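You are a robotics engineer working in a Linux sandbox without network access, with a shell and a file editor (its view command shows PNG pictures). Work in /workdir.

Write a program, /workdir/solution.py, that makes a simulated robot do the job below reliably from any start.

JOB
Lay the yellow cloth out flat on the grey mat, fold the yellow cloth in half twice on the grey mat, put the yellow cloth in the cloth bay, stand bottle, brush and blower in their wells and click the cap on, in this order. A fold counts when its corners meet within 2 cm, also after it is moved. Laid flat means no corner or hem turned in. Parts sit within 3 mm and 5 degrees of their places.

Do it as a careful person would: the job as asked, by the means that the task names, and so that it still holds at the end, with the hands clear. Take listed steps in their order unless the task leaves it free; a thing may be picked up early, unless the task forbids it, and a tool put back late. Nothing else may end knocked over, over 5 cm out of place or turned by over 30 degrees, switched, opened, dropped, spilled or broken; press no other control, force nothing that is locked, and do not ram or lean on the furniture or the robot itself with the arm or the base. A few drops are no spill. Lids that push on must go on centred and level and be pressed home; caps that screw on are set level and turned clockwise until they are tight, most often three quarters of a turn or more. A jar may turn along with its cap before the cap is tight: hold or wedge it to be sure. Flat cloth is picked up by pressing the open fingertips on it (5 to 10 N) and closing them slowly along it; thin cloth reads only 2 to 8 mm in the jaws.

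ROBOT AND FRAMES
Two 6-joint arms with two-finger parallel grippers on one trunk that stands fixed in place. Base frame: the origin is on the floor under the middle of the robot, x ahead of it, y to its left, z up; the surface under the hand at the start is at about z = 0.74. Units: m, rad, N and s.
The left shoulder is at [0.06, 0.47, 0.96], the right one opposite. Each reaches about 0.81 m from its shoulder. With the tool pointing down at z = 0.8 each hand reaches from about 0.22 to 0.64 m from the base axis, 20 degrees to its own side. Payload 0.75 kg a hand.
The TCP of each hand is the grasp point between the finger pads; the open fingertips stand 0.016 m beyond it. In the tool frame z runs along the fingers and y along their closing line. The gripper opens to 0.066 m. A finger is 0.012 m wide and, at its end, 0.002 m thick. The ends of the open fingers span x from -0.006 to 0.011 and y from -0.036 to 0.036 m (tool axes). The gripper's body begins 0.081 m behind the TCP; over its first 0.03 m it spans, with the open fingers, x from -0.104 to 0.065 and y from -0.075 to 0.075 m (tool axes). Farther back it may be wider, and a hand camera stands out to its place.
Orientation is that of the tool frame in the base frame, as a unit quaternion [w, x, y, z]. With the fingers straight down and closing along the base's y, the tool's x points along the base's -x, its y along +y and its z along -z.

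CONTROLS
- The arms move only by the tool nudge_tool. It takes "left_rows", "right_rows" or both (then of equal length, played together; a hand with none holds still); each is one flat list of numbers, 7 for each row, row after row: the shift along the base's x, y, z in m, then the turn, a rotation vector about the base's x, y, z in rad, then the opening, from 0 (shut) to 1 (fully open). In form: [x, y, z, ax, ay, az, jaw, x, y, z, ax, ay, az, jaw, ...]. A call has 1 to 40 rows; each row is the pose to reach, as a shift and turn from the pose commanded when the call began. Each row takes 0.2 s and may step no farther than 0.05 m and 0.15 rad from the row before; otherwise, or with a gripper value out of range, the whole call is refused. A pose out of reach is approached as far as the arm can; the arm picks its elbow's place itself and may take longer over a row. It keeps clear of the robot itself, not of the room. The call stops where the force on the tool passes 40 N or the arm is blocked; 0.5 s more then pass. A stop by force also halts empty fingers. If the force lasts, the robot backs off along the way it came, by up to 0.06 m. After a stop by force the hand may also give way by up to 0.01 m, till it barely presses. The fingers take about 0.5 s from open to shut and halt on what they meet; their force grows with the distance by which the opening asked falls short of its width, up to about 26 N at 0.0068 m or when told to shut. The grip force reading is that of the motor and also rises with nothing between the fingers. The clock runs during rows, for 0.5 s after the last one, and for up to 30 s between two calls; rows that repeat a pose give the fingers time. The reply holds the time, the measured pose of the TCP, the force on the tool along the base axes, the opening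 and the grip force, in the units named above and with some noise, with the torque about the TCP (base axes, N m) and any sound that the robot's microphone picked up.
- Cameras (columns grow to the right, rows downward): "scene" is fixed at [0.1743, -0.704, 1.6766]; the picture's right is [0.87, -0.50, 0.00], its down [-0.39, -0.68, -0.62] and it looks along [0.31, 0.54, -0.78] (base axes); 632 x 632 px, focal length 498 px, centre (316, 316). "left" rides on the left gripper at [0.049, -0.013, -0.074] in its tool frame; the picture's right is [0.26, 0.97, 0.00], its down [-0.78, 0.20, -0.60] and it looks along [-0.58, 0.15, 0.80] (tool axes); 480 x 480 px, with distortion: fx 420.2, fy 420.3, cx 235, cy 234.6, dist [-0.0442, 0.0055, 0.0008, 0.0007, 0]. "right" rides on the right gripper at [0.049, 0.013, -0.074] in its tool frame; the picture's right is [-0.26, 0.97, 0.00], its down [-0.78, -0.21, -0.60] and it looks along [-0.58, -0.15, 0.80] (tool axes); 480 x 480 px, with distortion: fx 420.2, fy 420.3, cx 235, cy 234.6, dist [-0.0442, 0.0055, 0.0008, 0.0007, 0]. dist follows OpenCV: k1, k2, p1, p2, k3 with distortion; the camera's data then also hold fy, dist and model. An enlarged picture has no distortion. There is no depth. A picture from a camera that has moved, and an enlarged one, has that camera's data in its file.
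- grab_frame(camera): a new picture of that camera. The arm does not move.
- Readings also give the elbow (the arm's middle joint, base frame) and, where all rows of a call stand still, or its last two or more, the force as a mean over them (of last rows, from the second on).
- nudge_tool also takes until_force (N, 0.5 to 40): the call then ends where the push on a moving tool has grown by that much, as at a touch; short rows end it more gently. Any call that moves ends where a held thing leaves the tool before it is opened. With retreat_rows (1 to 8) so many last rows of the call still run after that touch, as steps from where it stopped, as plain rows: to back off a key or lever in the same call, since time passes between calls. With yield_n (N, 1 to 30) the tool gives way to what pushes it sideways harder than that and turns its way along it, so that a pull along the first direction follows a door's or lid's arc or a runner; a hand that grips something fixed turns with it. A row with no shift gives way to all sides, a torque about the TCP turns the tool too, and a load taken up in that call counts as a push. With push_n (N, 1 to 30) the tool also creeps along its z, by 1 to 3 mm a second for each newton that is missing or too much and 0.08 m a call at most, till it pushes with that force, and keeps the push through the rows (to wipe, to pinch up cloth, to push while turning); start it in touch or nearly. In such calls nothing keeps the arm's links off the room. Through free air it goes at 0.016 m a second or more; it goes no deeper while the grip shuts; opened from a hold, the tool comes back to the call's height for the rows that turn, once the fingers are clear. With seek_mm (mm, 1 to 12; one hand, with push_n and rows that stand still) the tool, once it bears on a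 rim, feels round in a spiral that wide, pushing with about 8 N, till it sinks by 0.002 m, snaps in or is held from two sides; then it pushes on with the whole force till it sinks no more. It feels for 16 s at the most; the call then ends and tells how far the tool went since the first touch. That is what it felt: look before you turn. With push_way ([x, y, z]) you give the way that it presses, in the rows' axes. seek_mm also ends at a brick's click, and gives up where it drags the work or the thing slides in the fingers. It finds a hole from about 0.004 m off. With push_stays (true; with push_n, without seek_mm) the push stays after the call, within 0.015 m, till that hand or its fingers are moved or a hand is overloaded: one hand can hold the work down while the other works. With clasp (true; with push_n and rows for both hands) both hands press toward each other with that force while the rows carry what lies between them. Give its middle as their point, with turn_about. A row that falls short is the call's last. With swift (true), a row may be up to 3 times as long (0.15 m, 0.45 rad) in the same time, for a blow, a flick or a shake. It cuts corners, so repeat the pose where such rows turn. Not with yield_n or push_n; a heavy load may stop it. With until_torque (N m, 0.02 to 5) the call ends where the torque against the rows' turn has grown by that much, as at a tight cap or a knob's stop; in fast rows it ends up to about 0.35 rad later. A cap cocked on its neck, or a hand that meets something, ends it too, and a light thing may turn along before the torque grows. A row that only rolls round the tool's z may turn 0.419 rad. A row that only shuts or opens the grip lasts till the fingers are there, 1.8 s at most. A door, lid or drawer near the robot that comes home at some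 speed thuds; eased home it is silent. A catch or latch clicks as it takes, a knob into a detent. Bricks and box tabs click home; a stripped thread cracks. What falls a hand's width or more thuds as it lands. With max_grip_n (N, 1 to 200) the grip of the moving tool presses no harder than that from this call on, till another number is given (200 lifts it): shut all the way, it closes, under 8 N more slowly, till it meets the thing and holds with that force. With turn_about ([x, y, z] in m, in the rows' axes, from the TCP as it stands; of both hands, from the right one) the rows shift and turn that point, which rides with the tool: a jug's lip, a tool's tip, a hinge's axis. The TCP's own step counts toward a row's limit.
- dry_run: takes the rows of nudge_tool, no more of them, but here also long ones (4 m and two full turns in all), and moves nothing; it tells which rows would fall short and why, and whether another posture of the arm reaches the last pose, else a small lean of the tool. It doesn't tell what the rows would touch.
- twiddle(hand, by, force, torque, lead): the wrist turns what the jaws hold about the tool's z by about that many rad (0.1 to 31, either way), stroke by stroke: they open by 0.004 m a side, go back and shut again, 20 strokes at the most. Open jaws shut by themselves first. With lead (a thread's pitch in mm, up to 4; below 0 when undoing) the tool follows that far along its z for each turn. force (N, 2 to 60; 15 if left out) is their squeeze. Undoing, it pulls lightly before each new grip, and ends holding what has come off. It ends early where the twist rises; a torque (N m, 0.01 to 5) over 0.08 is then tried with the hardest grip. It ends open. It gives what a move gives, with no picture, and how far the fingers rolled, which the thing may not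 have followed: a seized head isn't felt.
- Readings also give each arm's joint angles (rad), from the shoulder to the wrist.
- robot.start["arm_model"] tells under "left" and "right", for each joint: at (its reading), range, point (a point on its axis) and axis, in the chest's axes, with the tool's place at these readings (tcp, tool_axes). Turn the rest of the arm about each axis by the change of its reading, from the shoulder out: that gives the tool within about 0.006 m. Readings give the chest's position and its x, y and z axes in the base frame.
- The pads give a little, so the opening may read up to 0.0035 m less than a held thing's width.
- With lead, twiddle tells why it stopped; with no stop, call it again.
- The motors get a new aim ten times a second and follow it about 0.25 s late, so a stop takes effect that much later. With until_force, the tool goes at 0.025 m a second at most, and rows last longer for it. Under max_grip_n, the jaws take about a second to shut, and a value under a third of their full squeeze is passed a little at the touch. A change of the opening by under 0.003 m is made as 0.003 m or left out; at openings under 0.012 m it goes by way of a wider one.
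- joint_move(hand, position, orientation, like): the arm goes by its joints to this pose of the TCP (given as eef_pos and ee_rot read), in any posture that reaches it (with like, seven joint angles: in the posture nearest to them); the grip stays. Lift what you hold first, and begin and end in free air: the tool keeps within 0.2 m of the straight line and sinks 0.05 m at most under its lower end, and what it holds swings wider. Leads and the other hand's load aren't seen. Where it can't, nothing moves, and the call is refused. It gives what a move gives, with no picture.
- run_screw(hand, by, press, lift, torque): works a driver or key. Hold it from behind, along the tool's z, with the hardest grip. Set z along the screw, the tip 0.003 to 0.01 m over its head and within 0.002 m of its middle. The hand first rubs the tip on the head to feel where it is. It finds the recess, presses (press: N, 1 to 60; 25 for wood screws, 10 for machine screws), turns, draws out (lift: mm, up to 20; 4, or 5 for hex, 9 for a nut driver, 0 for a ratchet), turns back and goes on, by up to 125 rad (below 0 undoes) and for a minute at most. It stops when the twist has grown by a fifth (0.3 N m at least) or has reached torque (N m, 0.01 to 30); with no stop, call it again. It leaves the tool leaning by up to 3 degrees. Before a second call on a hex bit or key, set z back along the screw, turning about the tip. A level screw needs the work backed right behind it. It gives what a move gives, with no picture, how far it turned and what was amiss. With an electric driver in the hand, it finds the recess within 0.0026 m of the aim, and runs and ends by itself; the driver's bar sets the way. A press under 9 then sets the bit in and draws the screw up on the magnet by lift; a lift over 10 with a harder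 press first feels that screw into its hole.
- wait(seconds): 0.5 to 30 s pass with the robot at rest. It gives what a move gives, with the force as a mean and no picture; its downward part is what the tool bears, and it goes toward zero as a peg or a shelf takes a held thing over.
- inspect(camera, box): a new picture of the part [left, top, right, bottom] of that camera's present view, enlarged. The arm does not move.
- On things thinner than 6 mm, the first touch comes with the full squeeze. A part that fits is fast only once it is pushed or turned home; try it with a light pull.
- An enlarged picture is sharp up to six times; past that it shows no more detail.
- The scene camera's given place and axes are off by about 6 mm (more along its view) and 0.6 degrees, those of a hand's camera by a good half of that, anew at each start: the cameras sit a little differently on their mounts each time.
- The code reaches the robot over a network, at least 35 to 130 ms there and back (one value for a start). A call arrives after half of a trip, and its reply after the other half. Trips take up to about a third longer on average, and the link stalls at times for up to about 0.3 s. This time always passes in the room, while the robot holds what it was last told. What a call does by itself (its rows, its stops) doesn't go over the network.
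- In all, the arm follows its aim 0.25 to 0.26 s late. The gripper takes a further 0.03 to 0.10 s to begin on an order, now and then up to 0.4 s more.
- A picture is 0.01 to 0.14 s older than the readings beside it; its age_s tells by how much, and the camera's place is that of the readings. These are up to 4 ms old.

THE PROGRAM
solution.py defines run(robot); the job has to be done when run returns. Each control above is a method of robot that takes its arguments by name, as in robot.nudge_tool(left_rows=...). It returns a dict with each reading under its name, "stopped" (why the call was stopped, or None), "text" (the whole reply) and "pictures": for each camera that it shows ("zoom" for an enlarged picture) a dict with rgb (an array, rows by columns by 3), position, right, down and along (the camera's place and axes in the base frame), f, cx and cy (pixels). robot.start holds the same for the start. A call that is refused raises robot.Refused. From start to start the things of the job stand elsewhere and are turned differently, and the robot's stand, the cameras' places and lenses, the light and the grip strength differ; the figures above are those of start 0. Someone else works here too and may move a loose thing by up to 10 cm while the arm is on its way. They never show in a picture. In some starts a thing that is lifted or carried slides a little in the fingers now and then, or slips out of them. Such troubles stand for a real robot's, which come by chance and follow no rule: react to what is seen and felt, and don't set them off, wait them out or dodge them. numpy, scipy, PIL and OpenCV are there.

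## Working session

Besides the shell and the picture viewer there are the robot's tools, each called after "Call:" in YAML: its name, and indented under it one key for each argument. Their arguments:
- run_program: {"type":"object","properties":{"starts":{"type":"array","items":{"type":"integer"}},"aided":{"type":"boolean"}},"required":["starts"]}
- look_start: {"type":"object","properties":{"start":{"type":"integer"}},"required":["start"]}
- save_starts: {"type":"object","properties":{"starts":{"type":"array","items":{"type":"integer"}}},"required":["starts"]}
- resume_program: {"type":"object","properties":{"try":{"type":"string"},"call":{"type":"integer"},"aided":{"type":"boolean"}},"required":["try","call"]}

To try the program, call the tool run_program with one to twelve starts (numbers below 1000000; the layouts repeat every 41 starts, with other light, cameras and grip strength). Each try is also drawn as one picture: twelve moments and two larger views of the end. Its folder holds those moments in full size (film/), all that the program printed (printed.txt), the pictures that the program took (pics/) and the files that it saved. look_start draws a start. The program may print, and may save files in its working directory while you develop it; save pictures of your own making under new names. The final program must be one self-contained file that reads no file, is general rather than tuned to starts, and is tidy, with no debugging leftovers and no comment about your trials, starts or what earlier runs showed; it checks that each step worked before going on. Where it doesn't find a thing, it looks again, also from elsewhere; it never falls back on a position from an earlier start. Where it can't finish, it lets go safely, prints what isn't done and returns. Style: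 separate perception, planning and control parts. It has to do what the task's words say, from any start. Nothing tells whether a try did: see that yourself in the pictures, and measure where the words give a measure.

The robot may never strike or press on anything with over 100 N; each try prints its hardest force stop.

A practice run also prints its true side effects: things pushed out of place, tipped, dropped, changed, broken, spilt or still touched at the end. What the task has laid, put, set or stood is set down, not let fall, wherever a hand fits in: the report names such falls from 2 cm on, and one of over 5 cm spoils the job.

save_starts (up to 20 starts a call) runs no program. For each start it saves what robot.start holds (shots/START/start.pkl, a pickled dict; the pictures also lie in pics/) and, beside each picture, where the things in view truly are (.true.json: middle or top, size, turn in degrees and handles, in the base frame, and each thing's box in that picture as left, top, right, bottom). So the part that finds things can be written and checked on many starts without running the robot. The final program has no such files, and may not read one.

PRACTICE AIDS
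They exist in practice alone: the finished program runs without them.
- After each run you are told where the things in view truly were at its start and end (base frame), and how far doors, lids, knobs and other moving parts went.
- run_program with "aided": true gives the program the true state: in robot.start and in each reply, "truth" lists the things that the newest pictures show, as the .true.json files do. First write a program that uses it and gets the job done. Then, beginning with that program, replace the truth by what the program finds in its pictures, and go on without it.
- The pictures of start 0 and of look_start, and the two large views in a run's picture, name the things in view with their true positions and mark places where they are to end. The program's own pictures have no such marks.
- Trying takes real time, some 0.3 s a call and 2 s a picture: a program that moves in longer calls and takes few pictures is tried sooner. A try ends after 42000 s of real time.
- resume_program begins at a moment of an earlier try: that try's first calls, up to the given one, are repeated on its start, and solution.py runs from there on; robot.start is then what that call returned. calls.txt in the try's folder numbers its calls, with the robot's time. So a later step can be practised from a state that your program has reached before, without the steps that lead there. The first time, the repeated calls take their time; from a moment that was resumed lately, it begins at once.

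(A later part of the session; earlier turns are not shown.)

Call:
run_program:
  starts: [1,5,12,14,18,22,24,26,29,31,34,40]
  aided: true

```text
start 1: the program ran to its end; ended at 278 s after 173 calls; force stops 0; side effects: none; picture: runs/046_start1/film.png
truly, at the start (base frame, m): yellow cloth middle [0.542, 0.27, 0.762], its own corners [[0.436, 0.292, 0.75], [0.502, 0.207, 0.741], [0.625, 0.208, 0.741], [0.519, 0.377, 0.741]], 21% lying open; cloth bay top [0.473, -0.47, 0.752], turned -90.0 degrees; screen cleaner bottle middle [0.375, -0.262, 0.756], turned 179.0 degrees; red vent brush middle [0.309, -0.464, 0.79], turned 61.0 degrees; black dust blower middle [0.337, -0.68, 0.758], turned -179.0 degrees; blue spray cap middle [0.321, -0.54, 0.762], turned -52.0 degrees; blue cleaning case middle [0.502, -0.47, 0.762], turned -90.0 degrees; cleaning board middle [0.467, -0.47, 0.744], turned -90.0 degrees; white lead plug middle [0.596, -0.643, 0.752], turned 0.0 degrees; leaflet middle [0.801, -0.159, 0.873], turned -98.0 degrees
truly, at the end (base frame, m): yellow cloth middle [0.542, 0.27, 0.762], its own corners [[0.436, 0.292, 0.75], [0.502, 0.207, 0.741], [0.625, 0.208, 0.741], [0.519, 0.377, 0.741]], 21% lying open; grey mat top [0.485, -0.12, 0.74], turned -90.0 degrees; cloth bay top [0.473, -0.47, 0.752], turned -90.0 degrees; screen cleaner bottle middle [0.601, -0.409, 0.803], turned -57.0 degrees; red vent brush middle [0.6, -0.466, 0.794], turned 16.0 degrees; black dust blower middle [0.6, -0.527, 0.802], turned 41.0 degrees; blue spray cap middle [0.601, -0.409, 0.845], turned -31.0 degrees; cleaning board middle [0.467, -0.47, 0.744], turned -90.0 degrees; blue cleaning case middle [0.502, -0.47, 0.762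], turned -90.0 degrees
None 15:34:59
clearing the way: the bottle has slipped out
[77] searched bottle err [1.2, 0.7, -0.8] tilt 90 seen 90.7
[112] searched blower err [0.3, 0.7, 0.3] tilt 93 seen 90.9
[146] sits bottle True true [-1.0, -1.0, -0.2] 0 err [0.4, -0.2, -0.3] tilt 0 seen 0.6
[175] sits brush True true [-1.0, -0.2, 0.0] 0 err [0.7, -0.4, -1.9] tilt 0 seen 0.3
[237] sits blower True true [-0.7, 0.9, 0.0] 0 err [0.6, -0.6, -1.9] tilt 0 seen 0.4
[275] sits cap True true [-0.1, -1.0, -0.2] 0 err [0.2, 0.4, -0.6] tilt 0 seen 0.6
real 907

start 5: the program ran to its end; ended at 242 s after 156 calls; force stops 0; side effects: none; picture: runs/046_start5/film.png
truly, at the start (base frame, m): yellow cloth middle [0.557, 0.2, 0.76], its own corners [[0.459, 0.251, 0.748], [0.493, 0.176, 0.741], [0.633, 0.125, 0.741], [0.574, 0.313, 0.741]], 23% lying open; grey mat top [0.485, -0.12, 0.74], turned -90.0 degrees; cloth bay top [0.473, -0.47, 0.752], turned -90.0 degrees; screen cleaner bottle middle [0.288, -0.275, 0.756], turned 1.0 degrees; red vent brush middle [0.31, -0.492, 0.79], turned 47.0 degrees; black dust blower middle [0.329, -0.565, 0.798], turned -90.0 degrees; blue spray cap middle [0.415, -0.321, 0.752], turned 3.0 degrees; cleaning board middle [0.467, -0.47, 0.744], turned -90.0 degrees; blue cleaning case middle [0.502, -0.47, 0.762], turned -90.0 degrees; leaflet middle [0.789, -0.162, 0.873], turned -84.0 degrees
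truly, at the end (base frame, m): yellow cloth middle [0.557, 0.2, 0.76], its own corners [[0.459, 0.251, 0.748], [0.493, 0.176, 0.741], [0.633, 0.125, 0.741], [0.574, 0.313, 0.741]], 23% lying open; grey mat top [0.485, -0.12, 0.74], turned -90.0 degrees; cloth bay top [0.473, -0.47, 0.752], turned -90.0 degrees; screen cleaner bottle middle [0.601, -0.407, 0.803], turned -140.0 degrees; red vent brush middle [0.601, -0.465, 0.794], turned 47.0 degrees; black dust blower middle [0.6, -0.527, 0.802], turned -105.0 degrees; blue spray cap middle [0.601, -0.407, 0.844], turned 46.0 degrees; cleaning board middle [0.467, -0.47, 0.744], turned -90.0 degrees; blue cleaning case middle [0.502, -0.47, 0.762], turned -90.0 degrees; white lead plug middle [0.596, -0.643, 0.752], turned 0.0 degrees
None 15:34:57
[145] sits bottle True true [-0.2, 0.1, -0.2] 0 err [0.2, 0.5, 0.2] tilt 0 seen 0.3
[174] sits brush True true [0.3, 0.8, 0.0] 0 err [-0.2, -0.1, -1.6] tilt 0 seen 0.4
[203] sits blower True true [-0.5, 0.5, 0.0] 0 err [0.5, -0.3, -1.6] tilt 0 seen 0.6
[240] sits cap True true [-0.3, 1.1, -1.2] 0 err [0.4, -0.4, -0.5] tilt 0 seen 0.8
real 781

start 12: the program ran to its end; ended at 333 s after 214 calls; force stops 0; side effects: none; picture: runs/046_start12/film.png
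truly, at the start (base frame, m): yellow cloth middle [0.496, 0.2, 0.758], its own corners [[0.406, 0.276, 0.748], [0.415, 0.19, 0.741], [0.523, 0.085, 0.742], [0.531, 0.287, 0.768]], 25% lying open; grey mat top [0.485, -0.12, 0.74], turned -90.0 degrees; cloth bay top [0.473, -0.47, 0.752], turned -90.0 degrees; screen cleaner bottle middle [0.329, -0.436, 0.799], turned -13.0 degrees; red vent brush middle [0.329, -0.498, 0.79], turned -90.0 degrees; black dust blower middle [0.329, -0.565, 0.798], turned -90.0 degrees; blue spray cap middle [0.272, -0.353, 0.752], turned 89.0 degrees; cleaning board middle [0.467, -0.47, 0.744], turned -90.0 degrees; blue cleaning case middle [0.502, -0.47, 0.762], turned -90.0 degrees
truly, at the end (base frame, m): yellow cloth middle [0.496, 0.2, 0.758], its own corners [[0.406, 0.276, 0.748], [0.415, 0.19, 0.741], [0.523, 0.085, 0.742], [0.531, 0.287, 0.768]], 25% lying open; grey mat top [0.485, -0.12, 0.74], turned -90.0 degrees; cloth bay top [0.473, -0.47, 0.752], turned -90.0 degrees; screen cleaner bottle middle [0.6, -0.408, 0.803], turned -28.0 degrees; red vent brush middle [0.6, -0.466, 0.794], turned -94.0 degrees; black dust blower middle [0.6, -0.527, 0.802], turned -119.0 degrees; blue spray cap middle [0.6, -0.408, 0.844], turned 29.0 degrees; cleaning board middle [0.467, -0.47, 0.744], turned -90.0 degrees; blue cleaning case middle [0.502, -0.47, 0.762], turned -90.0 degrees
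None 15:34:28
[85] sits bottle True true [0.3, -0.9, -0.2] 0 err [-0.6, -0.3, 0.1] tilt 0 seen 0.6
[139] sits brush True true [-0.7, 0.2, 0.0] 0 err [0.8, -0.6, -2.2] tilt 0 seen 0.5
[147] searched blower err [-0.1, 0.5, -0.2] tilt 0 seen 0.3
[155] searched blower err [0.2, 0.6, -0.2] tilt 0 seen 0.3
[163] searched blower err [0.2, 0.7, -0.2] tilt 0 seen 0.3
seating the blower: the blower does not stay in its place
[172] searched blower err [0.2, 0.7, -0.2] tilt 0 seen 0.3
[177] searched blower err [-0.4, 0.3, -0.1] tilt 0 seen 0.3
[208] sits blower True true [-0.5, 0.9, 0.0] 0 err [-0.2, -0.4, -2.3] tilt 0 seen 0.5
[331] sits cap True true [-0.9, 0.4, -1.2] 0 err [1.0, -0.7, -1.0] tilt 0 seen 0.1
real 1267

start 14: the program ran to its end; ended at 255 s after 160 calls; force stops 0; side effects: none; picture: runs/046_start14/film.png
truly, at the start (base frame, m): yellow cloth middle [0.481, 0.189, 0.758], its own corners [[0.365, 0.205, 0.751], [0.416, 0.128, 0.744], [0.585, 0.161, 0.741], [0.435, 0.284, 0.742]], 23% lying open; cloth bay top [0.473, -0.47, 0.752], turned -90.0 degrees; screen cleaner bottle middle [0.333, -0.438, 0.799], turned 14.0 degrees; red vent brush middle [0.329, -0.498, 0.79], turned -90.0 degrees; black dust blower middle [0.301, -0.596, 0.798], turned 112.0 degrees; blue spray cap middle [0.265, -0.492, 0.752], turned -93.0 degrees; cleaning board middle [0.467, -0.47, 0.744], turned -90.0 degrees; blue cleaning case middle [0.502, -0.47, 0.762], turned -90.0 degrees; white lead plug middle [0.596, -0.643, 0.752], turned 0.0 degrees; grey lead plug middle [0.583, -0.703, 0.752], turned -2.0 degrees
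truly, at the end (base frame, m): yellow cloth middle [0.481, 0.189, 0.758], its own corners [[0.365, 0.205, 0.751], [0.416, 0.128, 0.744], [0.585, 0.161, 0.741], [0.435, 0.284, 0.742]], 23% lying open; grey mat top [0.485, -0.12, 0.74], turned -90.0 degrees; cloth bay top [0.473, -0.47, 0.752], turned -90.0 degrees; screen cleaner bottle middle [0.602, -0.408, 0.803], turned 0.0 degrees; red vent brush middle [0.6, -0.465, 0.794], turned -135.0 degrees; black dust blower middle [0.601, -0.527, 0.802], turned 96.0 degrees; blue spray cap middle [0.602, -0.408, 0.844], turned 53.0 degrees; cleaning board middle [0.467, -0.47, 0.744], turned -90.0 degrees; blue cleaning case middle [0.502, -0.47, 0.762], turned -90.0 degrees
None 15:34:29
[74] sits bottle True true [-0.2, -0.7, -0.2] 0 err [-0.5, 0.1, 0.4] tilt 0 seen 0.7
[103] sits brush True true [-0.9, 1.3, 0.0] 0 err [1.6, -0.8, -2.7] tilt 0 seen 0.9
[134] sits blower True true [-0.9, 1.3, 0.0] 0 err [0.8, -0.5, -1.9] tilt 0 seen 0.4
[253] sits cap True true [0.5, 0.5, -1.2] 0 err [-0.4, -0.6, 0.0] tilt 0 seen 0.1
real 915

start 18: the program ran to its end; ended at 220 s after 149 calls; force stops 0; side effects: none; picture: runs/046_start18/film.png
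truly, at the start (base frame, m): yellow cloth middle [0.57, 0.221, 0.758], its own corners [[0.458, 0.223, 0.744], [0.518, 0.15, 0.741], [0.681, 0.195, 0.743], [0.528, 0.317, 0.741]], 22% lying open; grey mat top [0.485, -0.12, 0.74], turned -90.0 degrees; cloth bay top [0.473, -0.47, 0.752], turned -90.0 degrees; screen cleaner bottle middle [0.306, -0.429, 0.799], turned -76.0 degrees; red vent brush middle [0.299, -0.486, 0.79], turned -75.0 degrees; black dust blower middle [0.307, -0.585, 0.798], turned -126.0 degrees; blue spray cap middle [0.405, -0.324, 0.752], turned -177.0 degrees; cleaning board middle [0.467, -0.47, 0.744], turned -90.0 degrees; blue cleaning case middle [0.502, -0.47, 0.762], turned -90.0 degrees; white lead plug middle [0.596, -0.643, 0.752], turned 0.0 degrees
truly, at the end (base frame, m): yellow cloth middle [0.57, 0.221, 0.758], its own corners [[0.458, 0.223, 0.744], [0.518, 0.15, 0.741], [0.681, 0.195, 0.743], [0.528, 0.317, 0.741]], 22% lying open; grey mat top [0.485, -0.12, 0.74], turned -90.0 degrees; cloth bay top [0.473, -0.467, 0.752], turned -89.0 degrees; screen cleaner bottle middle [0.6, -0.403, 0.803], turned -127.0 degrees; red vent brush middle [0.601, -0.461, 0.794], turned -116.0 degrees; black dust blower middle [0.601, -0.522, 0.802], turned -149.0 degrees; blue spray cap middle [0.6, -0.403, 0.845], turned 150.0 degrees; cleaning board middle [0.467, -0.47, 0.744], turned -90.0 degrees; blue cleaning case middle [0.502, -0.467, 0.762], turned -89.0 degrees
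None 15:34:58
[114] sits bottle True true [0.9, -0.0, -0.2] 0 err [-0.7, 0.6, 0.7] tilt 0 seen 0.2
[142] sits brush True true [-0.3, 0.6, 0.0] 0 err [0.9, 0.1, -1.3] tilt 0 seen 0.7
[173] sits blower True true [-0.9, 0.9, 0.0] 0 err [1.0, -0.4, -1.3] tilt 0 seen 0.6
[218] sits cap True true [0.5, -0.4, -0.2] 0 err [-0.5, 0.1, 0.4] tilt 0 seen 0.1
real 738

start 22: the program ran to its end; ended at 283 s after 174 calls; force stops 0; side effects: none; picture: runs/046_start22/film.png
truly, at the start (base frame, m): yellow cloth middle [0.448, 0.125, 0.761], its own corners [[0.377, 0.207, 0.746], [0.378, 0.127, 0.741], [0.451, -0.001, 0.742], [0.471, 0.217, 0.741]], 21% lying open; grey mat top [0.485, -0.17, 0.74], turned -90.0 degrees; cloth bay top [0.473, -0.52, 0.752], turned -90.0 degrees; screen cleaner bottle middle [0.323, -0.393, 0.799], turned 81.0 degrees; red vent brush middle [0.337, -0.538, 0.79], turned -139.0 degrees; black dust blower middle [0.307, -0.469, 0.798], turned 10.0 degrees; blue spray cap middle [0.379, -0.373, 0.752], turned 179.0 degrees; cleaning board middle [0.467, -0.52, 0.744], turned -90.0 degrees; blue cleaning case middle [0.502, -0.52, 0.762], turned -90.0 degrees
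truly, at the end (base frame, m): yellow cloth middle [0.448, 0.125, 0.761], its own corners [[0.377, 0.207, 0.746], [0.378, 0.127, 0.741], [0.451, -0.001, 0.742], [0.471, 0.217, 0.741]], 21% lying open; grey mat top [0.485, -0.17, 0.74], turned -90.0 degrees; cloth bay top [0.473, -0.52, 0.752], turned -90.0 degrees; screen cleaner bottle middle [0.601, -0.457, 0.803], turned 71.0 degrees; red vent brush middle [0.601, -0.517, 0.794], turned -162.0 degrees; black dust blower middle [0.601, -0.577, 0.802], turned 0.0 degrees; blue spray cap middle [0.601, -0.457, 0.844], turned -89.0 degrees; leaflet middle [0.771, -0.091, 0.873], turned -110.0 degrees; cleaning board middle [0.467, -0.52, 0.744], turned -90.0 degrees; blue cleaning case middle [0.502, -0.52, 0.762], turned -90.0 degrees
None 15:34:57
[179] sits bottle True true [0.2, 1.3, -0.2] 0 err [-0.1, -0.3, -0.2] tilt 0 seen 0.5
[210] sits brush True true [0.0, -1.0, 0.0] 0 err [0.2, 0.4, -1.5] tilt 0 seen 0.5
[242] sits blower True true [-0.7, 1.1, 0.0] 0 err [0.5, -0.0, -1.5] tilt 0 seen 0.3
[281] sits cap True true [-0.1, 1.6, -1.2] 0 err [0.3, -0.9, -0.7] tilt 0 seen 0.9
real 944

start 24: the program ran to its end; ended at 196 s after 142 calls; force stops 0; side effects: none; picture: runs/046_start24/film.png
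truly, at the start (base frame, m): yellow cloth middle [0.468, 0.249, 0.759], its own corners [[0.349, 0.257, 0.747], [0.408, 0.193, 0.746], [0.59, 0.211, 0.745], [0.441, 0.353, 0.741]], 22% lying open; grey mat top [0.485, -0.07, 0.74], turned -90.0 degrees; cloth bay top [0.473, -0.42, 0.752], turned -90.0 degrees; screen cleaner bottle middle [0.3, -0.445, 0.799], turned 164.0 degrees; red vent brush middle [0.346, -0.46, 0.79], turned 88.0 degrees; black dust blower middle [0.326, -0.544, 0.798], turned 5.0 degrees; blue spray cap middle [0.339, -0.339, 0.762], turned 138.0 degrees; cleaning board middle [0.467, -0.42, 0.744], turned -90.0 degrees; blue cleaning case middle [0.502, -0.42, 0.762], turned -90.0 degrees
truly, at the end (base frame, m): yellow cloth middle [0.468, 0.249, 0.759], its own corners [[0.349, 0.257, 0.747], [0.408, 0.193, 0.746], [0.59, 0.211, 0.745], [0.441, 0.353, 0.741]], 22% lying open; grey mat top [0.485, -0.07, 0.74], turned -90.0 degrees; cloth bay top [0.473, -0.42, 0.752], turned -90.0 degrees; screen cleaner bottle middle [0.602, -0.358, 0.803], turned 157.0 degrees; red vent brush middle [0.602, -0.417, 0.794], turned 147.0 degrees; black dust blower middle [0.6, -0.477, 0.802], turned -24.0 degrees; blue spray cap middle [0.602, -0.358, 0.844], turned -136.0 degrees; cleaning board middle [0.467, -0.42, 0.744], turned -90.0 degrees; blue cleaning case middle [0.502, -0.42, 0.762], turned -90.0 degrees; white lead plug middle [0.596, -0.593, 0.752], turned 0.0 degrees; leaflet middle [0.752, -0.044, 0.873], turned -88.0 degrees
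None 15:34:57
[96] sits bottle True true [-1.1, -0.8, -0.2] 0 err [0.4, -0.3, -0.3] tilt 0 seen 0.5
[125] sits brush True true [0.1, -1.1, 0.0] 0 err [0.6, -0.1, -1.8] tilt 0 seen 0.9
[155] sits blower True true [-0.7, 1.3, 0.0] 0 err [0.6, -0.3, -1.8] tilt 0 seen 0.5
[194] sits cap True true [0.6, 0.3, -1.2] 0 err [-0.4, -0.2, -0.2] tilt 0 seen 0.4
real 724

start 26: the program ran to its end; ended at 231 s after 162 calls; force stops 0; side effects: none; picture: runs/046_start26/film.png
truly, at the start (base frame, m): yellow cloth middle [0.468, 0.117, 0.759], its own corners [[0.357, 0.141, 0.749], [0.41, 0.073, 0.745], [0.556, 0.084, 0.741], [0.442, 0.226, 0.753]], 23% lying open; grey mat top [0.435, -0.17, 0.74], turned -90.0 degrees; cloth bay top [0.423, -0.52, 0.752], turned -90.0 degrees; screen cleaner bottle middle [0.279, -0.425, 0.799], turned -90.0 degrees; red vent brush middle [0.269, -0.596, 0.79], turned 127.0 degrees; black dust blower middle [0.246, -0.72, 0.758], turned 7.0 degrees; blue spray cap middle [0.279, -0.49, 0.762], turned -90.0 degrees; cleaning board middle [0.417, -0.52, 0.744], turned -90.0 degrees; blue cleaning case middle [0.452, -0.52, 0.762], turned -90.0 degrees; white lead plug middle [0.546, -0.693, 0.752], turned 0.0 degrees
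truly, at the end (base frame, m): yellow cloth middle [0.468, 0.117, 0.759], its own corners [[0.357, 0.141, 0.749], [0.41, 0.073, 0.745], [0.556, 0.084, 0.741], [0.442, 0.226, 0.753]], 23% lying open; grey mat top [0.435, -0.17, 0.74], turned -90.0 degrees; cloth bay top [0.423, -0.52, 0.752], turned -90.0 degrees; screen cleaner bottle middle [0.552, -0.458, 0.803], turned -90.0 degrees; red vent brush middle [0.551, -0.515, 0.794], turned 111.0 degrees; black dust blower middle [0.55, -0.579, 0.802], turned 106.0 degrees; blue spray cap middle [0.552, -0.458, 0.844], turned -88.0 degrees; cleaning board middle [0.417, -0.52, 0.744], turned -90.0 degrees; blue cleaning case middle [0.452, -0.52, 0.762], turned -90.0 degrees
None 15:34:31
[98] sits bottle True true [-0.4, -0.7, -0.2] 0 err [0.1, -0.1, 0.1] tilt 0 seen 0.5
[126] sits brush True true [-0.5, 0.9, 0.0] 0 err [1.2, -0.4, -2.3] tilt 0 seen 0.8
[186] sits blower True true [-1.0, -1.2, 0.0] 0 err [-0.1, 0.0, -1.6] tilt 0 seen 0.3
[229] sits cap True true [0.6, 0.1, -1.2] 0 err [-0.4, -0.1, -0.3] tilt 0 seen 0.2
real 837

start 29: the program ran to its end; ended at 270 s after 174 calls; force stops 0; side effects: none; picture: runs/046_start29/film.png
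truly, at the start (base frame, m): yellow cloth middle [0.511, 0.185, 0.762], its own corners [[0.412, 0.22, 0.745], [0.441, 0.128, 0.741], [0.577, 0.077, 0.741], [0.485, 0.276, 0.741]], 21% lying open; grey mat top [0.485, -0.17, 0.74], turned -90.0 degrees; cloth bay top [0.473, -0.52, 0.752], turned -90.0 degrees; screen cleaner bottle middle [0.356, -0.315, 0.756], turned 180.0 degrees; red vent brush middle [0.315, -0.525, 0.79], turned 44.0 degrees; black dust blower middle [0.325, -0.45, 0.798], turned -25.0 degrees; blue spray cap middle [0.404, -0.676, 0.752], turned -174.0 degrees; cleaning board middle [0.467, -0.52, 0.744], turned -90.0 degrees
truly, at the end (base frame, m): yellow cloth middle [0.511, 0.185, 0.762], its own corners [[0.412, 0.22, 0.745], [0.441, 0.128, 0.741], [0.577, 0.077, 0.741], [0.485, 0.276, 0.741]], 21% lying open; grey mat top [0.485, -0.17, 0.74], turned -90.0 degrees; cloth bay top [0.474, -0.52, 0.752], turned -90.0 degrees; screen cleaner bottle middle [0.602, -0.457, 0.803], turned 154.0 degrees; red vent brush middle [0.602, -0.516, 0.794], turned 14.0 degrees; black dust blower middle [0.601, -0.578, 0.802], turned -71.0 degrees; blue spray cap middle [0.602, -0.457, 0.844], turned 15.0 degrees; cleaning board middle [0.467, -0.52, 0.744], turned -90.0 degrees; blue cleaning case middle [0.503, -0.52, 0.762], turned -90.0 degrees; leaflet middle [0.817, -0.187, 0.873], turned -105.0 degrees
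None 15:34:59
[130] sits bottle True true [1.3, 1.2, -0.2] 0 err [-0.4, 0.0, -0.3] tilt 0 seen 0.4
[160] sits brush True true [0.5, -0.0, 0.0] 0 err [0.2, 0.3, -1.7] tilt 0 seen 0.7
[190] sits blower True true [-1.2, -0.3, 0.0] 0 err [1.2, 0.1, -1.7] tilt 0 seen 0.6
[268] sits cap True true [-0.5, 1.3, -1.2] 0 err [0.8, -0.4, -0.9] tilt 0 seen 0.8
real 893

start 31: the program ran to its end; ended at 251 s after 169 calls; force stops 0; side effects: none; picture: runs/046_start31/film.png
truly, at the start (base frame, m): yellow cloth middle [0.53, 0.106, 0.759], its own corners [[0.414, 0.142, 0.749], [0.47, 0.065, 0.741], [0.617, 0.018, 0.744], [0.533, 0.207, 0.744]], 22% lying open; cloth bay top [0.473, -0.52, 0.752], turned -90.0 degrees; screen cleaner bottle middle [0.308, -0.429, 0.799], turned -64.0 degrees; red vent brush middle [0.333, -0.691, 0.75], turned -29.0 degrees; black dust blower middle [0.314, -0.6, 0.798], turned -56.0 degrees; blue spray cap middle [0.324, -0.526, 0.762], turned -151.0 degrees; cleaning board middle [0.467, -0.52, 0.744], turned -90.0 degrees; blue cleaning case middle [0.502, -0.52, 0.762], turned -90.0 degrees; leaflet middle [0.759, -0.146, 0.873], turned -82.0 degrees
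truly, at the end (base frame, m): yellow cloth middle [0.53, 0.106, 0.759], its own corners [[0.414, 0.142, 0.749], [0.47, 0.065, 0.741], [0.617, 0.018, 0.744], [0.533, 0.207, 0.744]], 22% lying open; grey mat top [0.485, -0.17, 0.74], turned -90.0 degrees; cloth bay top [0.474, -0.52, 0.752], turned -90.0 degrees; screen cleaner bottle middle [0.601, -0.457, 0.803], turned -65.0 degrees; red vent brush middle [0.602, -0.517, 0.794], turned -39.0 degrees; black dust blower middle [0.6, -0.578, 0.802], turned -69.0 degrees; blue spray cap middle [0.601, -0.457, 0.844], turned -150.0 degrees; cleaning board middle [0.467, -0.52, 0.744], turned -90.0 degrees; blue cleaning case middle [0.503, -0.52, 0.762], turned -90.0 degrees
None 15:34:30
[113] sits bottle True true [2.3, -0.6, -0.2] 0 err [-1.1, -0.2, -0.4] tilt 0 seen 0.6
[178] sits brush True true [1.5, -0.6, 0.0] 0 err [-0.8, -0.4, -1.2] tilt 0 seen 0.8
[209] sits blower True true [-0.4, 0.2, 0.0] 0 err [0.2, -0.3, -1.8] tilt 0 seen 0.6
[248] sits cap True true [-0.1, 1.7, -1.2] 0 err [0.2, -1.2, -1.1] tilt 0 seen 0.6
real 923

start 34: the program ran to its end; ended at 236 s after 149 calls; force stops 0; side effects: none; picture: runs/046_start34/film.png
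truly, at the start (base frame, m): yellow cloth middle [0.422, 0.301, 0.76], its own corners [[0.342, 0.373, 0.753], [0.357, 0.313, 0.741], [0.445, 0.198, 0.741], [0.435, 0.4, 0.756]], 21% lying open; grey mat top [0.435, -0.07, 0.74], turned -90.0 degrees; cloth bay top [0.423, -0.42, 0.752], turned -90.0 degrees; screen cleaner bottle middle [0.267, -0.4, 0.799], turned -59.0 degrees; red vent brush middle [0.279, -0.448, 0.79], turned -90.0 degrees; black dust blower middle [0.279, -0.515, 0.798], turned -90.0 degrees; blue spray cap middle [0.354, -0.573, 0.752], turned 0.0 degrees; cleaning board middle [0.417, -0.42, 0.744], turned -90.0 degrees; blue cleaning case middle [0.452, -0.42, 0.762], turned -90.0 degrees
truly, at the end (base frame, m): yellow cloth middle [0.422, 0.301, 0.76], its own corners [[0.342, 0.373, 0.753], [0.357, 0.313, 0.741], [0.445, 0.198, 0.741], [0.435, 0.4, 0.756]], 21% lying open; grey mat top [0.435, -0.07, 0.74], turned -90.0 degrees; cloth bay top [0.423, -0.42, 0.752], turned -90.0 degrees; screen cleaner bottle middle [0.551, -0.357, 0.803], turned -70.0 degrees; red vent brush middle [0.552, -0.415, 0.794], turned -89.0 degrees; black dust blower middle [0.55, -0.478, 0.802], turned -115.0 degrees; blue spray cap middle [0.551, -0.357, 0.844], turned -91.0 degrees; cleaning board middle [0.417, -0.42, 0.744], turned -90.0 degrees; blue cleaning case middle [0.452, -0.42, 0.762], turned -90.0 degrees; white lead plug middle [0.546, -0.593, 0.752], turned 0.0 degrees; grey lead plug middle [0.534, -0.653, 0.752], turned -2.0 degrees
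None 15:34:28
[87] sits bottle True true [1.2, 1.3, -0.2] 0 err [-1.1, -0.4, 1.0] tilt 0 seen 0.4
[120] sits brush True true [0.5, 1.3, 0.0] 0 err [0.2, -0.6, -1.4] tilt 0 seen 0.8
[153] sits blower True true [-1.5, 0.1, 0.0] 0 err [1.2, -0.6, -1.7] tilt 0 seen 0.5
[233] sits cap True true [-0.6, 1.2, -1.2] 0 err [0.6, -0.5, -0.2] tilt 0 seen 0.8
real 845

start 40: the program ran to its end; ended at 409 s after 336 calls; force stops 0; side effects: none; picture: runs/046_start40/film.png
truly, at the start (base frame, m): yellow cloth middle [0.479, 0.139, 0.757], its own corners [[0.36, 0.143, 0.751], [0.428, 0.074, 0.741], [0.59, 0.103, 0.741], [0.454, 0.246, 0.741]], 22% lying open; grey mat top [0.435, -0.17, 0.74], turned -90.0 degrees; cloth bay top [0.423, -0.52, 0.752], turned -90.0 degrees; screen cleaner bottle middle [0.256, -0.322, 0.756], turned -180.0 degrees; red vent brush middle [0.276, -0.527, 0.79], turned -168.0 degrees; black dust blower middle [0.279, -0.615, 0.798], turned -90.0 degrees; blue spray cap middle [0.262, -0.477, 0.762], turned -71.0 degrees; cleaning board middle [0.417, -0.52, 0.744], turned -90.0 degrees; blue cleaning case middle [0.452, -0.52, 0.762], turned -90.0 degrees
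truly, at the end (base frame, m): yellow cloth middle [0.479, 0.139, 0.757], its own corners [[0.36, 0.143, 0.751], [0.428, 0.074, 0.741], [0.59, 0.103, 0.741], [0.454, 0.246, 0.741]], 22% lying open; grey mat top [0.435, -0.17, 0.74], turned -90.0 degrees; cloth bay top [0.449, -0.371, 0.751], turned -67.0 degrees; screen cleaner bottle middle [0.551, -0.459, 0.799], turned -139.0 degrees; red vent brush middle [0.276, -0.527, 0.79], turned -168.0 degrees; black dust blower middle [0.279, -0.615, 0.798], turned -90.0 degrees; blue spray cap middle [0.262, -0.477, 0.762], turned -71.0 degrees; blue cleaning case middle [0.475, -0.359, 0.761], turned -67.0 degrees; cleaning board middle [0.417, -0.52, 0.744], turned -90.0 degrees; white lead plug middle [0.546, -0.693, 0.752], turned 0.0 degrees; white lead middle [0.64, -0.693, 0.751]; lead board middle [0.64, -0.748, 0.744], turned -90.0 degrees; white lead plug middle [0.734, -0.693, 0.752], turned 179.0 degrees
None 15:34:29
seating the bottle: the bottle does not go in
seating the bottle: the bottle does not go in
seating the bottle: the bottle does not go in
[299] sits bottle False true [1.1, -1.7, -4.2] 0 err [-1.2, -0.4, 0.3] tilt 0 seen 0.5
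[332] sits bottle False true [0.2, 1.3, -4.2] 0 err [-0.6, -0.1, -0.1] tilt 0 seen 0.8
[357] sits bottle False true [0.2, -0.7, -4.2] 0 err [-1.0, 0.1, -0.1] tilt 0 seen 0.7
[383] sits bottle False true [2.2, 2.3, -4.2] 0 err [-1.2, -0.1, 0.2] tilt 0 seen 0.3
[409] sits bottle False true [0.2, -0.7, -4.2] 0 err [-0.6, -0.4, -0.2] tilt 0 seen 0.6
[409] ERR [('job.py', 5), ('o_parts.py', 237)] Failed('the bottle is not in its place')
real 1716
```

```bash
cd /workdir; ls; wc -l src/*.py dev/*.py; ls runs | tail -15; cat queue/all.py
```

```text
dev
pics
queue
runs
shots
solution.py
src
start0
    56 src/a_head.py
   180 src/b_kin.py
   458 src/c_calib.py
   164 src/d_cloth.py
   321 src/e_parts.py
   155 src/k_plan.py
   233 src/l_plan_cloth.py
   109 src/l_plan_parts.py
   214 src/m_control.py
   393 src/n_cloth.py
   237 src/o_parts.py
    49 src/p_survey.py
   103 dev/base.py
    22 dev/corners.py
   122 dev/devrun.py
    92 dev/edges.py
   196 dev/exp.py
    18 dev/job029.py
   120 dev/jobs.py
    21 dev/lib.py
    52 dev/mock.py
    16 dev/montage.py
    14 dev/pdata.py
     6 dev/pics.py
    14 dev/runner.py
    29 dev/sheet.py
    11 dev/shots.py
     5 dev/show.py
    17 dev/summ.py
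    16 dev/t_c.py
    17 dev/t_cal.py
    23 dev/t_cloth.py
    19 dev/t_f1.py
     8 dev/t_f2.py
    12 dev/t_find.py
    57 dev/t_fing.py
    20 dev/t_fit.py
    43 dev/t_geo.py
    23 dev/t_hand.py
    14 dev/t_hand2.py
    18 dev/t_hand3.py
    23 dev/t_kin.py
    46 dev/t_kin2.py
    28 dev/t_kin3.py
    14 dev/t_lay.py
    22 dev/t_p2.py
    26 dev/t_parts.py
    29 dev/t_pplan.py
    19 dev/t_rel.py
    23 dev/t_sag.py
    12 dev/t_sq.py
    20 dev/t_st.py
    19 dev/vis.py
  3978 total
045_start35
045_start4
045_start8
046_start1
046_start12
046_start14
046_start18
046_start22
046_start24
046_start26
046_start29
046_start31
046_start34
046_start40
046_start5
dev_start(d,rig,False); d.stage='parts'; watch_parts(d); t0=time.process_time()
pw=PartWork(rig,d.views); d.p('found in %.1f'%(time.process_time()-t0),*[(n,d.perr(p),round(match([Sight(s.view,rig.calibration) for s in pw.overview],p),2)) for n,p in rig.room.parts.items()])
pw.clear_the_way(); d.p('cleared'); pw.find_case()
for n in PROFILES:
    d.stage=n; pw.seat(n)
rig.rest('right')
```

```bash
cd /workdir; cat runs/046_start40/log.txt | cut -c1-220 | head -120
```

```text
[19 33] doubt [inf, (0.6)] 15 14 leaflet [255, 145, 0] -16
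[19 33] found in 3.7 ('blower', ('err', [0.0, 0.3, 0.1], 'tilt', 0, 'seen', (0.3)), (0.65)) ('bottle', ('err', [-0.3, 0.1, -0.8], 'tilt', 90, 'seen', (90.6)), (0.8)) ('brush', ('err', [0.3, -0.0, -0.5], 'tilt', 0, 'seen'
[21 46] examined bottle [-167, 198] err [0.1, 0.1, -1.0] tilt 90 seen 90.6
[27 55] gripped case ([0, 0], [0, 0]) [37.4, -0.2, 31.3] err [0.2, 0.3, -1.6] tilt 90 seen 90.1
[28 57] picked bottle pitch 0.95 opening 0.0302 14.2 held [37, 0, 31]
[30 63] in hand case ([0, 0], [0, 0]) [36.9, -0.6, 30.5] err [1.3, 0.1, -1.0] tilt 0 seen 0.7
[34 69] let go bottle [-110, -177, 739]
[34 69] cleared
[38 76] examined bottle [-111, -177] err [-0.3, -0.1, 0.2] tilt 0 seen 0.2
[45 84] gripped case ([0, 0], [0, 0]) [5.4, -1.5, 50.6] err [-0.4, -1.0, -0.3] tilt 0 seen 0.7
[46 87] picked bottle pitch 0.0 opening 0.03 14.7 held [5, -2, 51]
[48 91] in hand case ([-29, -142], [29, 142]) [3.6, -2.0, 85.4] err [0.3, -0.9, -4.2] tilt 3 seen 1.4
[55 98] in hand case ([-28, -144], [28, 144]) [3.8, -2.8, 85.5] err [0.6, -0.8, -3.8] tilt 2 seen 1.1
[62 104] in hand case ([-28, -144], [28, 144]) [3.3, -2.2, 84.6] err [0.2, -0.8, -3.8] tilt 1 seen 0.8
[69 111] in hand case ([-28, -144], [28, 144]) [3.4, -2.4, 84.6] err [0.1, -1.3, -3.4] tilt 1 seen 1.0
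[76 117] in hand case ([-28, -144], [28, 144]) [5.6, -2.4, 83.7] err [0.7, -0.9, -3.2] tilt 2 seen 2.3
[83 124] in hand case ([-28, -144], [28, 144]) [7.1, -1.8, 83.0] err [0.5, -0.1, -2.7] tilt 2 seen 1.8
[90 130] in hand case ([-28, -144], [28, 144]) [13.5, -2.1, 82.0] err [-0.4, 0.3, -2.5] tilt 7 seen 5.9
[90 130] sink raised Failed('the bottle does not go in')
[95 140] let go bottle [-110, -174, 739]
[97 142] examined bottle [-111, -173] err [-0.0, -0.2, -0.3] tilt 0 seen 0.0
[104 150] gripped case ([-28, -144], [28, 144]) [2.6, -1.5, 48.7] err [-0.7, -0.2, -0.3] tilt 0 seen 0.0
[105 152] picked bottle pitch 0.0 opening 0.0305 15.4 held [3, -2, 49]
[107 156] in hand case ([-28, -144], [28, 144]) [3.7, -1.9, 50.1] err [0.5, -0.3, -1.1] tilt 1 seen 0.0
[114 162] in hand case ([-28, -144], [28, 144]) [4.6, -2.1, 49.9] err [-0.5, -0.1, -1.3] tilt 2 seen 1.6
[121 169] in hand case ([-28, -144], [28, 144]) [4.7, -1.8, 49.4] err [-0.6, -0.1, -1.5] tilt 3 seen 2.1
[128 175] in hand case ([-28, -144], [28, 144]) [6.1, -2.1, 49.1] err [-0.9, 0.8, -1.0] tilt 5 seen 3.0
[135 182] in hand case ([-28, -144], [28, 144]) [7.6, -1.5, 48.4] err [-1.1, 1.0, -1.4] tilt 8 seen 3.0
[142 188] in hand case ([-28, -144], [28, 144]) [8.1, -1.5, 48.3] err [-1.4, 1.5, -1.6] tilt 12 seen 1.7
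[149 195] in hand case ([-28, -144], [28, 144]) [8.5, -0.8, 48.2] err [-4.1, 5.9, -1.5] tilt 28 seen 3.1
[151 196] in hand case ([-28, -144], [28, 144]) [11.8, -1.0, 48.0] err [-2.0, 3.7, -4.4] tilt 14 seen 5.3
[151 196] sink raised Failed('the bottle does not go in')
[156 207] let go bottle [-111, -201, 739]
[158 209] examined bottle [-113, -197] err [-0.5, -0.7, 0.3] tilt 0 seen 0.3
[164 216] gripped case ([-28, -144], [28, 144]) [3.2, -1.5, 48.9] err [-0.6, -0.6, 0.1] tilt 0 seen 0.6
[165 219] picked bottle pitch 0.0 opening 0.0301 14.7 held [3, -1, 49]
[167 222] in hand case ([-28, -144], [28, 144]) [3.0, -1.2, 54.8] err [0.0, -0.6, -1.4] tilt 0 seen 0.4
[174 229] in hand case ([-28, -144], [28, 144]) [4.1, -1.4, 54.7] err [0.3, -1.0, -2.7] tilt 3 seen 2.5
[181 235] in hand case ([-28, -144], [28, 144]) [4.0, -1.8, 53.9] err [-0.2, -0.3, -1.7] tilt 1 seen 1.2
[188 241] in hand case ([-28, -144], [28, 144]) [5.1, -1.2, 54.2] err [0.6, -0.4, -2.4] tilt 2 seen 1.6
[195 248] in hand case ([-28, -144], [28, 144]) [6.2, -2.0, 53.3] err [-0.4, -0.1, -1.3] tilt 3 seen 2.5
[202 254] in hand case ([-28, -144], [28, 144]) [7.2, -1.4, 53.3] err [-0.2, -0.3, -1.7] tilt 2 seen 1.8
[209 260] in hand case ([-28, -144], [28, 144]) [9.1, -1.0, 54.5] err [-0.6, 0.1, -0.0] tilt 5 seen 3.5
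[209 260] sink raised Failed('the bottle does not go in')
[214 271] let go bottle [-110, -201, 740]
[216 273] examined bottle [-111, -201] err [0.2, -0.5, 0.3] tilt 0 seen 0.3
[223 281] gripped case ([-28, -144], [28, 144]) [3.5, -1.5, 48.6] err [-0.2, -0.4, 0.1] tilt 0 seen 0.4
[224 283] picked bottle pitch 0.0 opening 0.0305 15.0 held [3, -1, 49]
[226 287] in hand case ([-28, -144], [28, 144]) [3.5, -1.5, 49.6] err [-0.3, -0.1, -0.8] tilt 0 seen 0.2
[233 293] in hand case ([-28, -145], [28, 145]) [3.9, -1.8, 50.2] err [-0.2, -1.0, -1.7] tilt 1 seen 0.6
[235 297] let go bottle [129, 59, 750]
[237 299] sits bottle False true [1.1, -1.7, -4.2] 0 err [-1.2, -0.4, 0.3] tilt 0 seen 0.5
[239 302] examined bottle [129, 60] err [-0.5, -0.3, 2.2] tilt 0 seen 0.7
[246 310] gripped case ([-28, -145], [28, 145]) [4.4, -1.2, 48.2] err [-1.0, -0.3, 1.7] tilt 1 seen 1.1
[247 312] picked bottle pitch 0.0 opening 0.0305 16.2 held [4, -1, 48]
[249 313] in hand case ([-28, -146], [28, 146]) [4.8, -2.4, 75.4] err [0.5, 0.1, -1.0] tilt 1 seen 0.4
[256 320] in hand case ([-28, -146], [28, 146]) [4.9, -2.3, 75.1] err [0.0, -0.5, -1.3] tilt 2 seen 1.6
[263 327] in hand case ([-27, -148], [27, 148]) [5.3, -2.2, 75.3] err [0.1, -0.8, -0.3] tilt 1 seen 0.6
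[265 330] let go bottle [128, 63, 750]
[267 332] sits bottle False true [0.2, 1.3, -4.2] 0 err [-0.6, -0.1, -0.1] tilt 0 seen 0.8
[269 334] examined bottle [127, 63] err [-0.9, 0.4, 2.5] tilt 0 seen 0.0
[275 342] gripped case ([-27, -149], [27, 149]) [3.2, -0.2, 48.4] err [-1.3, -0.1, 1.9] tilt 1 seen 0.2
[276 344] picked bottle pitch 0.0 opening 0.0305 15.2 held [3, 0, 48]
[278 345] in hand case ([-27, -149], [27, 149]) [3.0, -0.4, 48.5] err [-0.7, -0.0, 1.1] tilt 1 seen 0.0
[285 352] in hand case ([-27, -149], [27, 149]) [3.0, -0.5, 48.7] err [-1.4, 0.4, 1.9] tilt 1 seen 0.0
[287 355] let go bottle [128, 61, 751]
[289 357] sits bottle False true [0.2, -0.7, -4.2] 0 err [-1.0, 0.1, -0.1] tilt 0 seen 0.7
[291 359] examined bottle [127, 62] err [-0.9, 0.6, 2.5] tilt 0 seen 0.0
[299 368] gripped case ([-27, -149], [27, 149]) [4.3, -0.7, 49.5] err [-1.0, -0.3, 1.9] tilt 0 seen 0.0
[300 370] picked bottle pitch 0.0 opening 0.0305 13.4 held [4, -1, 50]
[302 371] in hand case ([-27, -149], [27, 149]) [3.3, -1.5, 48.9] err [-0.9, -0.2, 2.5] tilt 0 seen 0.0
[309 378] in hand case ([-27, -149], [27, 149]) [3.4, -1.4, 49.1] err [-1.0, -0.3, 2.1] tilt 1 seen 0.0
[311 381] let go bottle [130, 64, 751]
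[313 383] sits bottle False true [2.2, 2.3, -4.2] 0 err [-1.2, -0.1, 0.2] tilt 0 seen 0.3
[315 386] examined bottle [129, 64] err [-0.7, 0.3, 2.8] tilt 0 seen 0.0
[322 394] gripped case ([-27, -149], [27, 149]) [2.5, -1.0, 49.2] err [-1.2, 0.3, 2.2] tilt 1 seen 0.0
[323 396] picked bottle pitch 0.0 opening 0.0304 14.1 held [2, -1, 49]
[325 397] in hand case ([-27, -149], [27, 149]) [2.1, -1.0, 49.5] err [-0.9, 0.4, 1.5] tilt 1 seen 0.0
[332 404] in hand case ([-27, -149], [27, 149]) [1.8, -0.2, 49.6] err [-1.0, 0.7, 2.2] tilt 1 seen 0.0
[334 407] let go bottle [128, 61, 750]
[336 409] sits bottle False true [0.2, -0.7, -4.2] 0 err [-0.6, -0.4, -0.2] tilt 0 seen 0.6
[336 409] ERR [('job.py', 5), ('o_parts.py', 237)] Failed('the bottle is not in its place')
```

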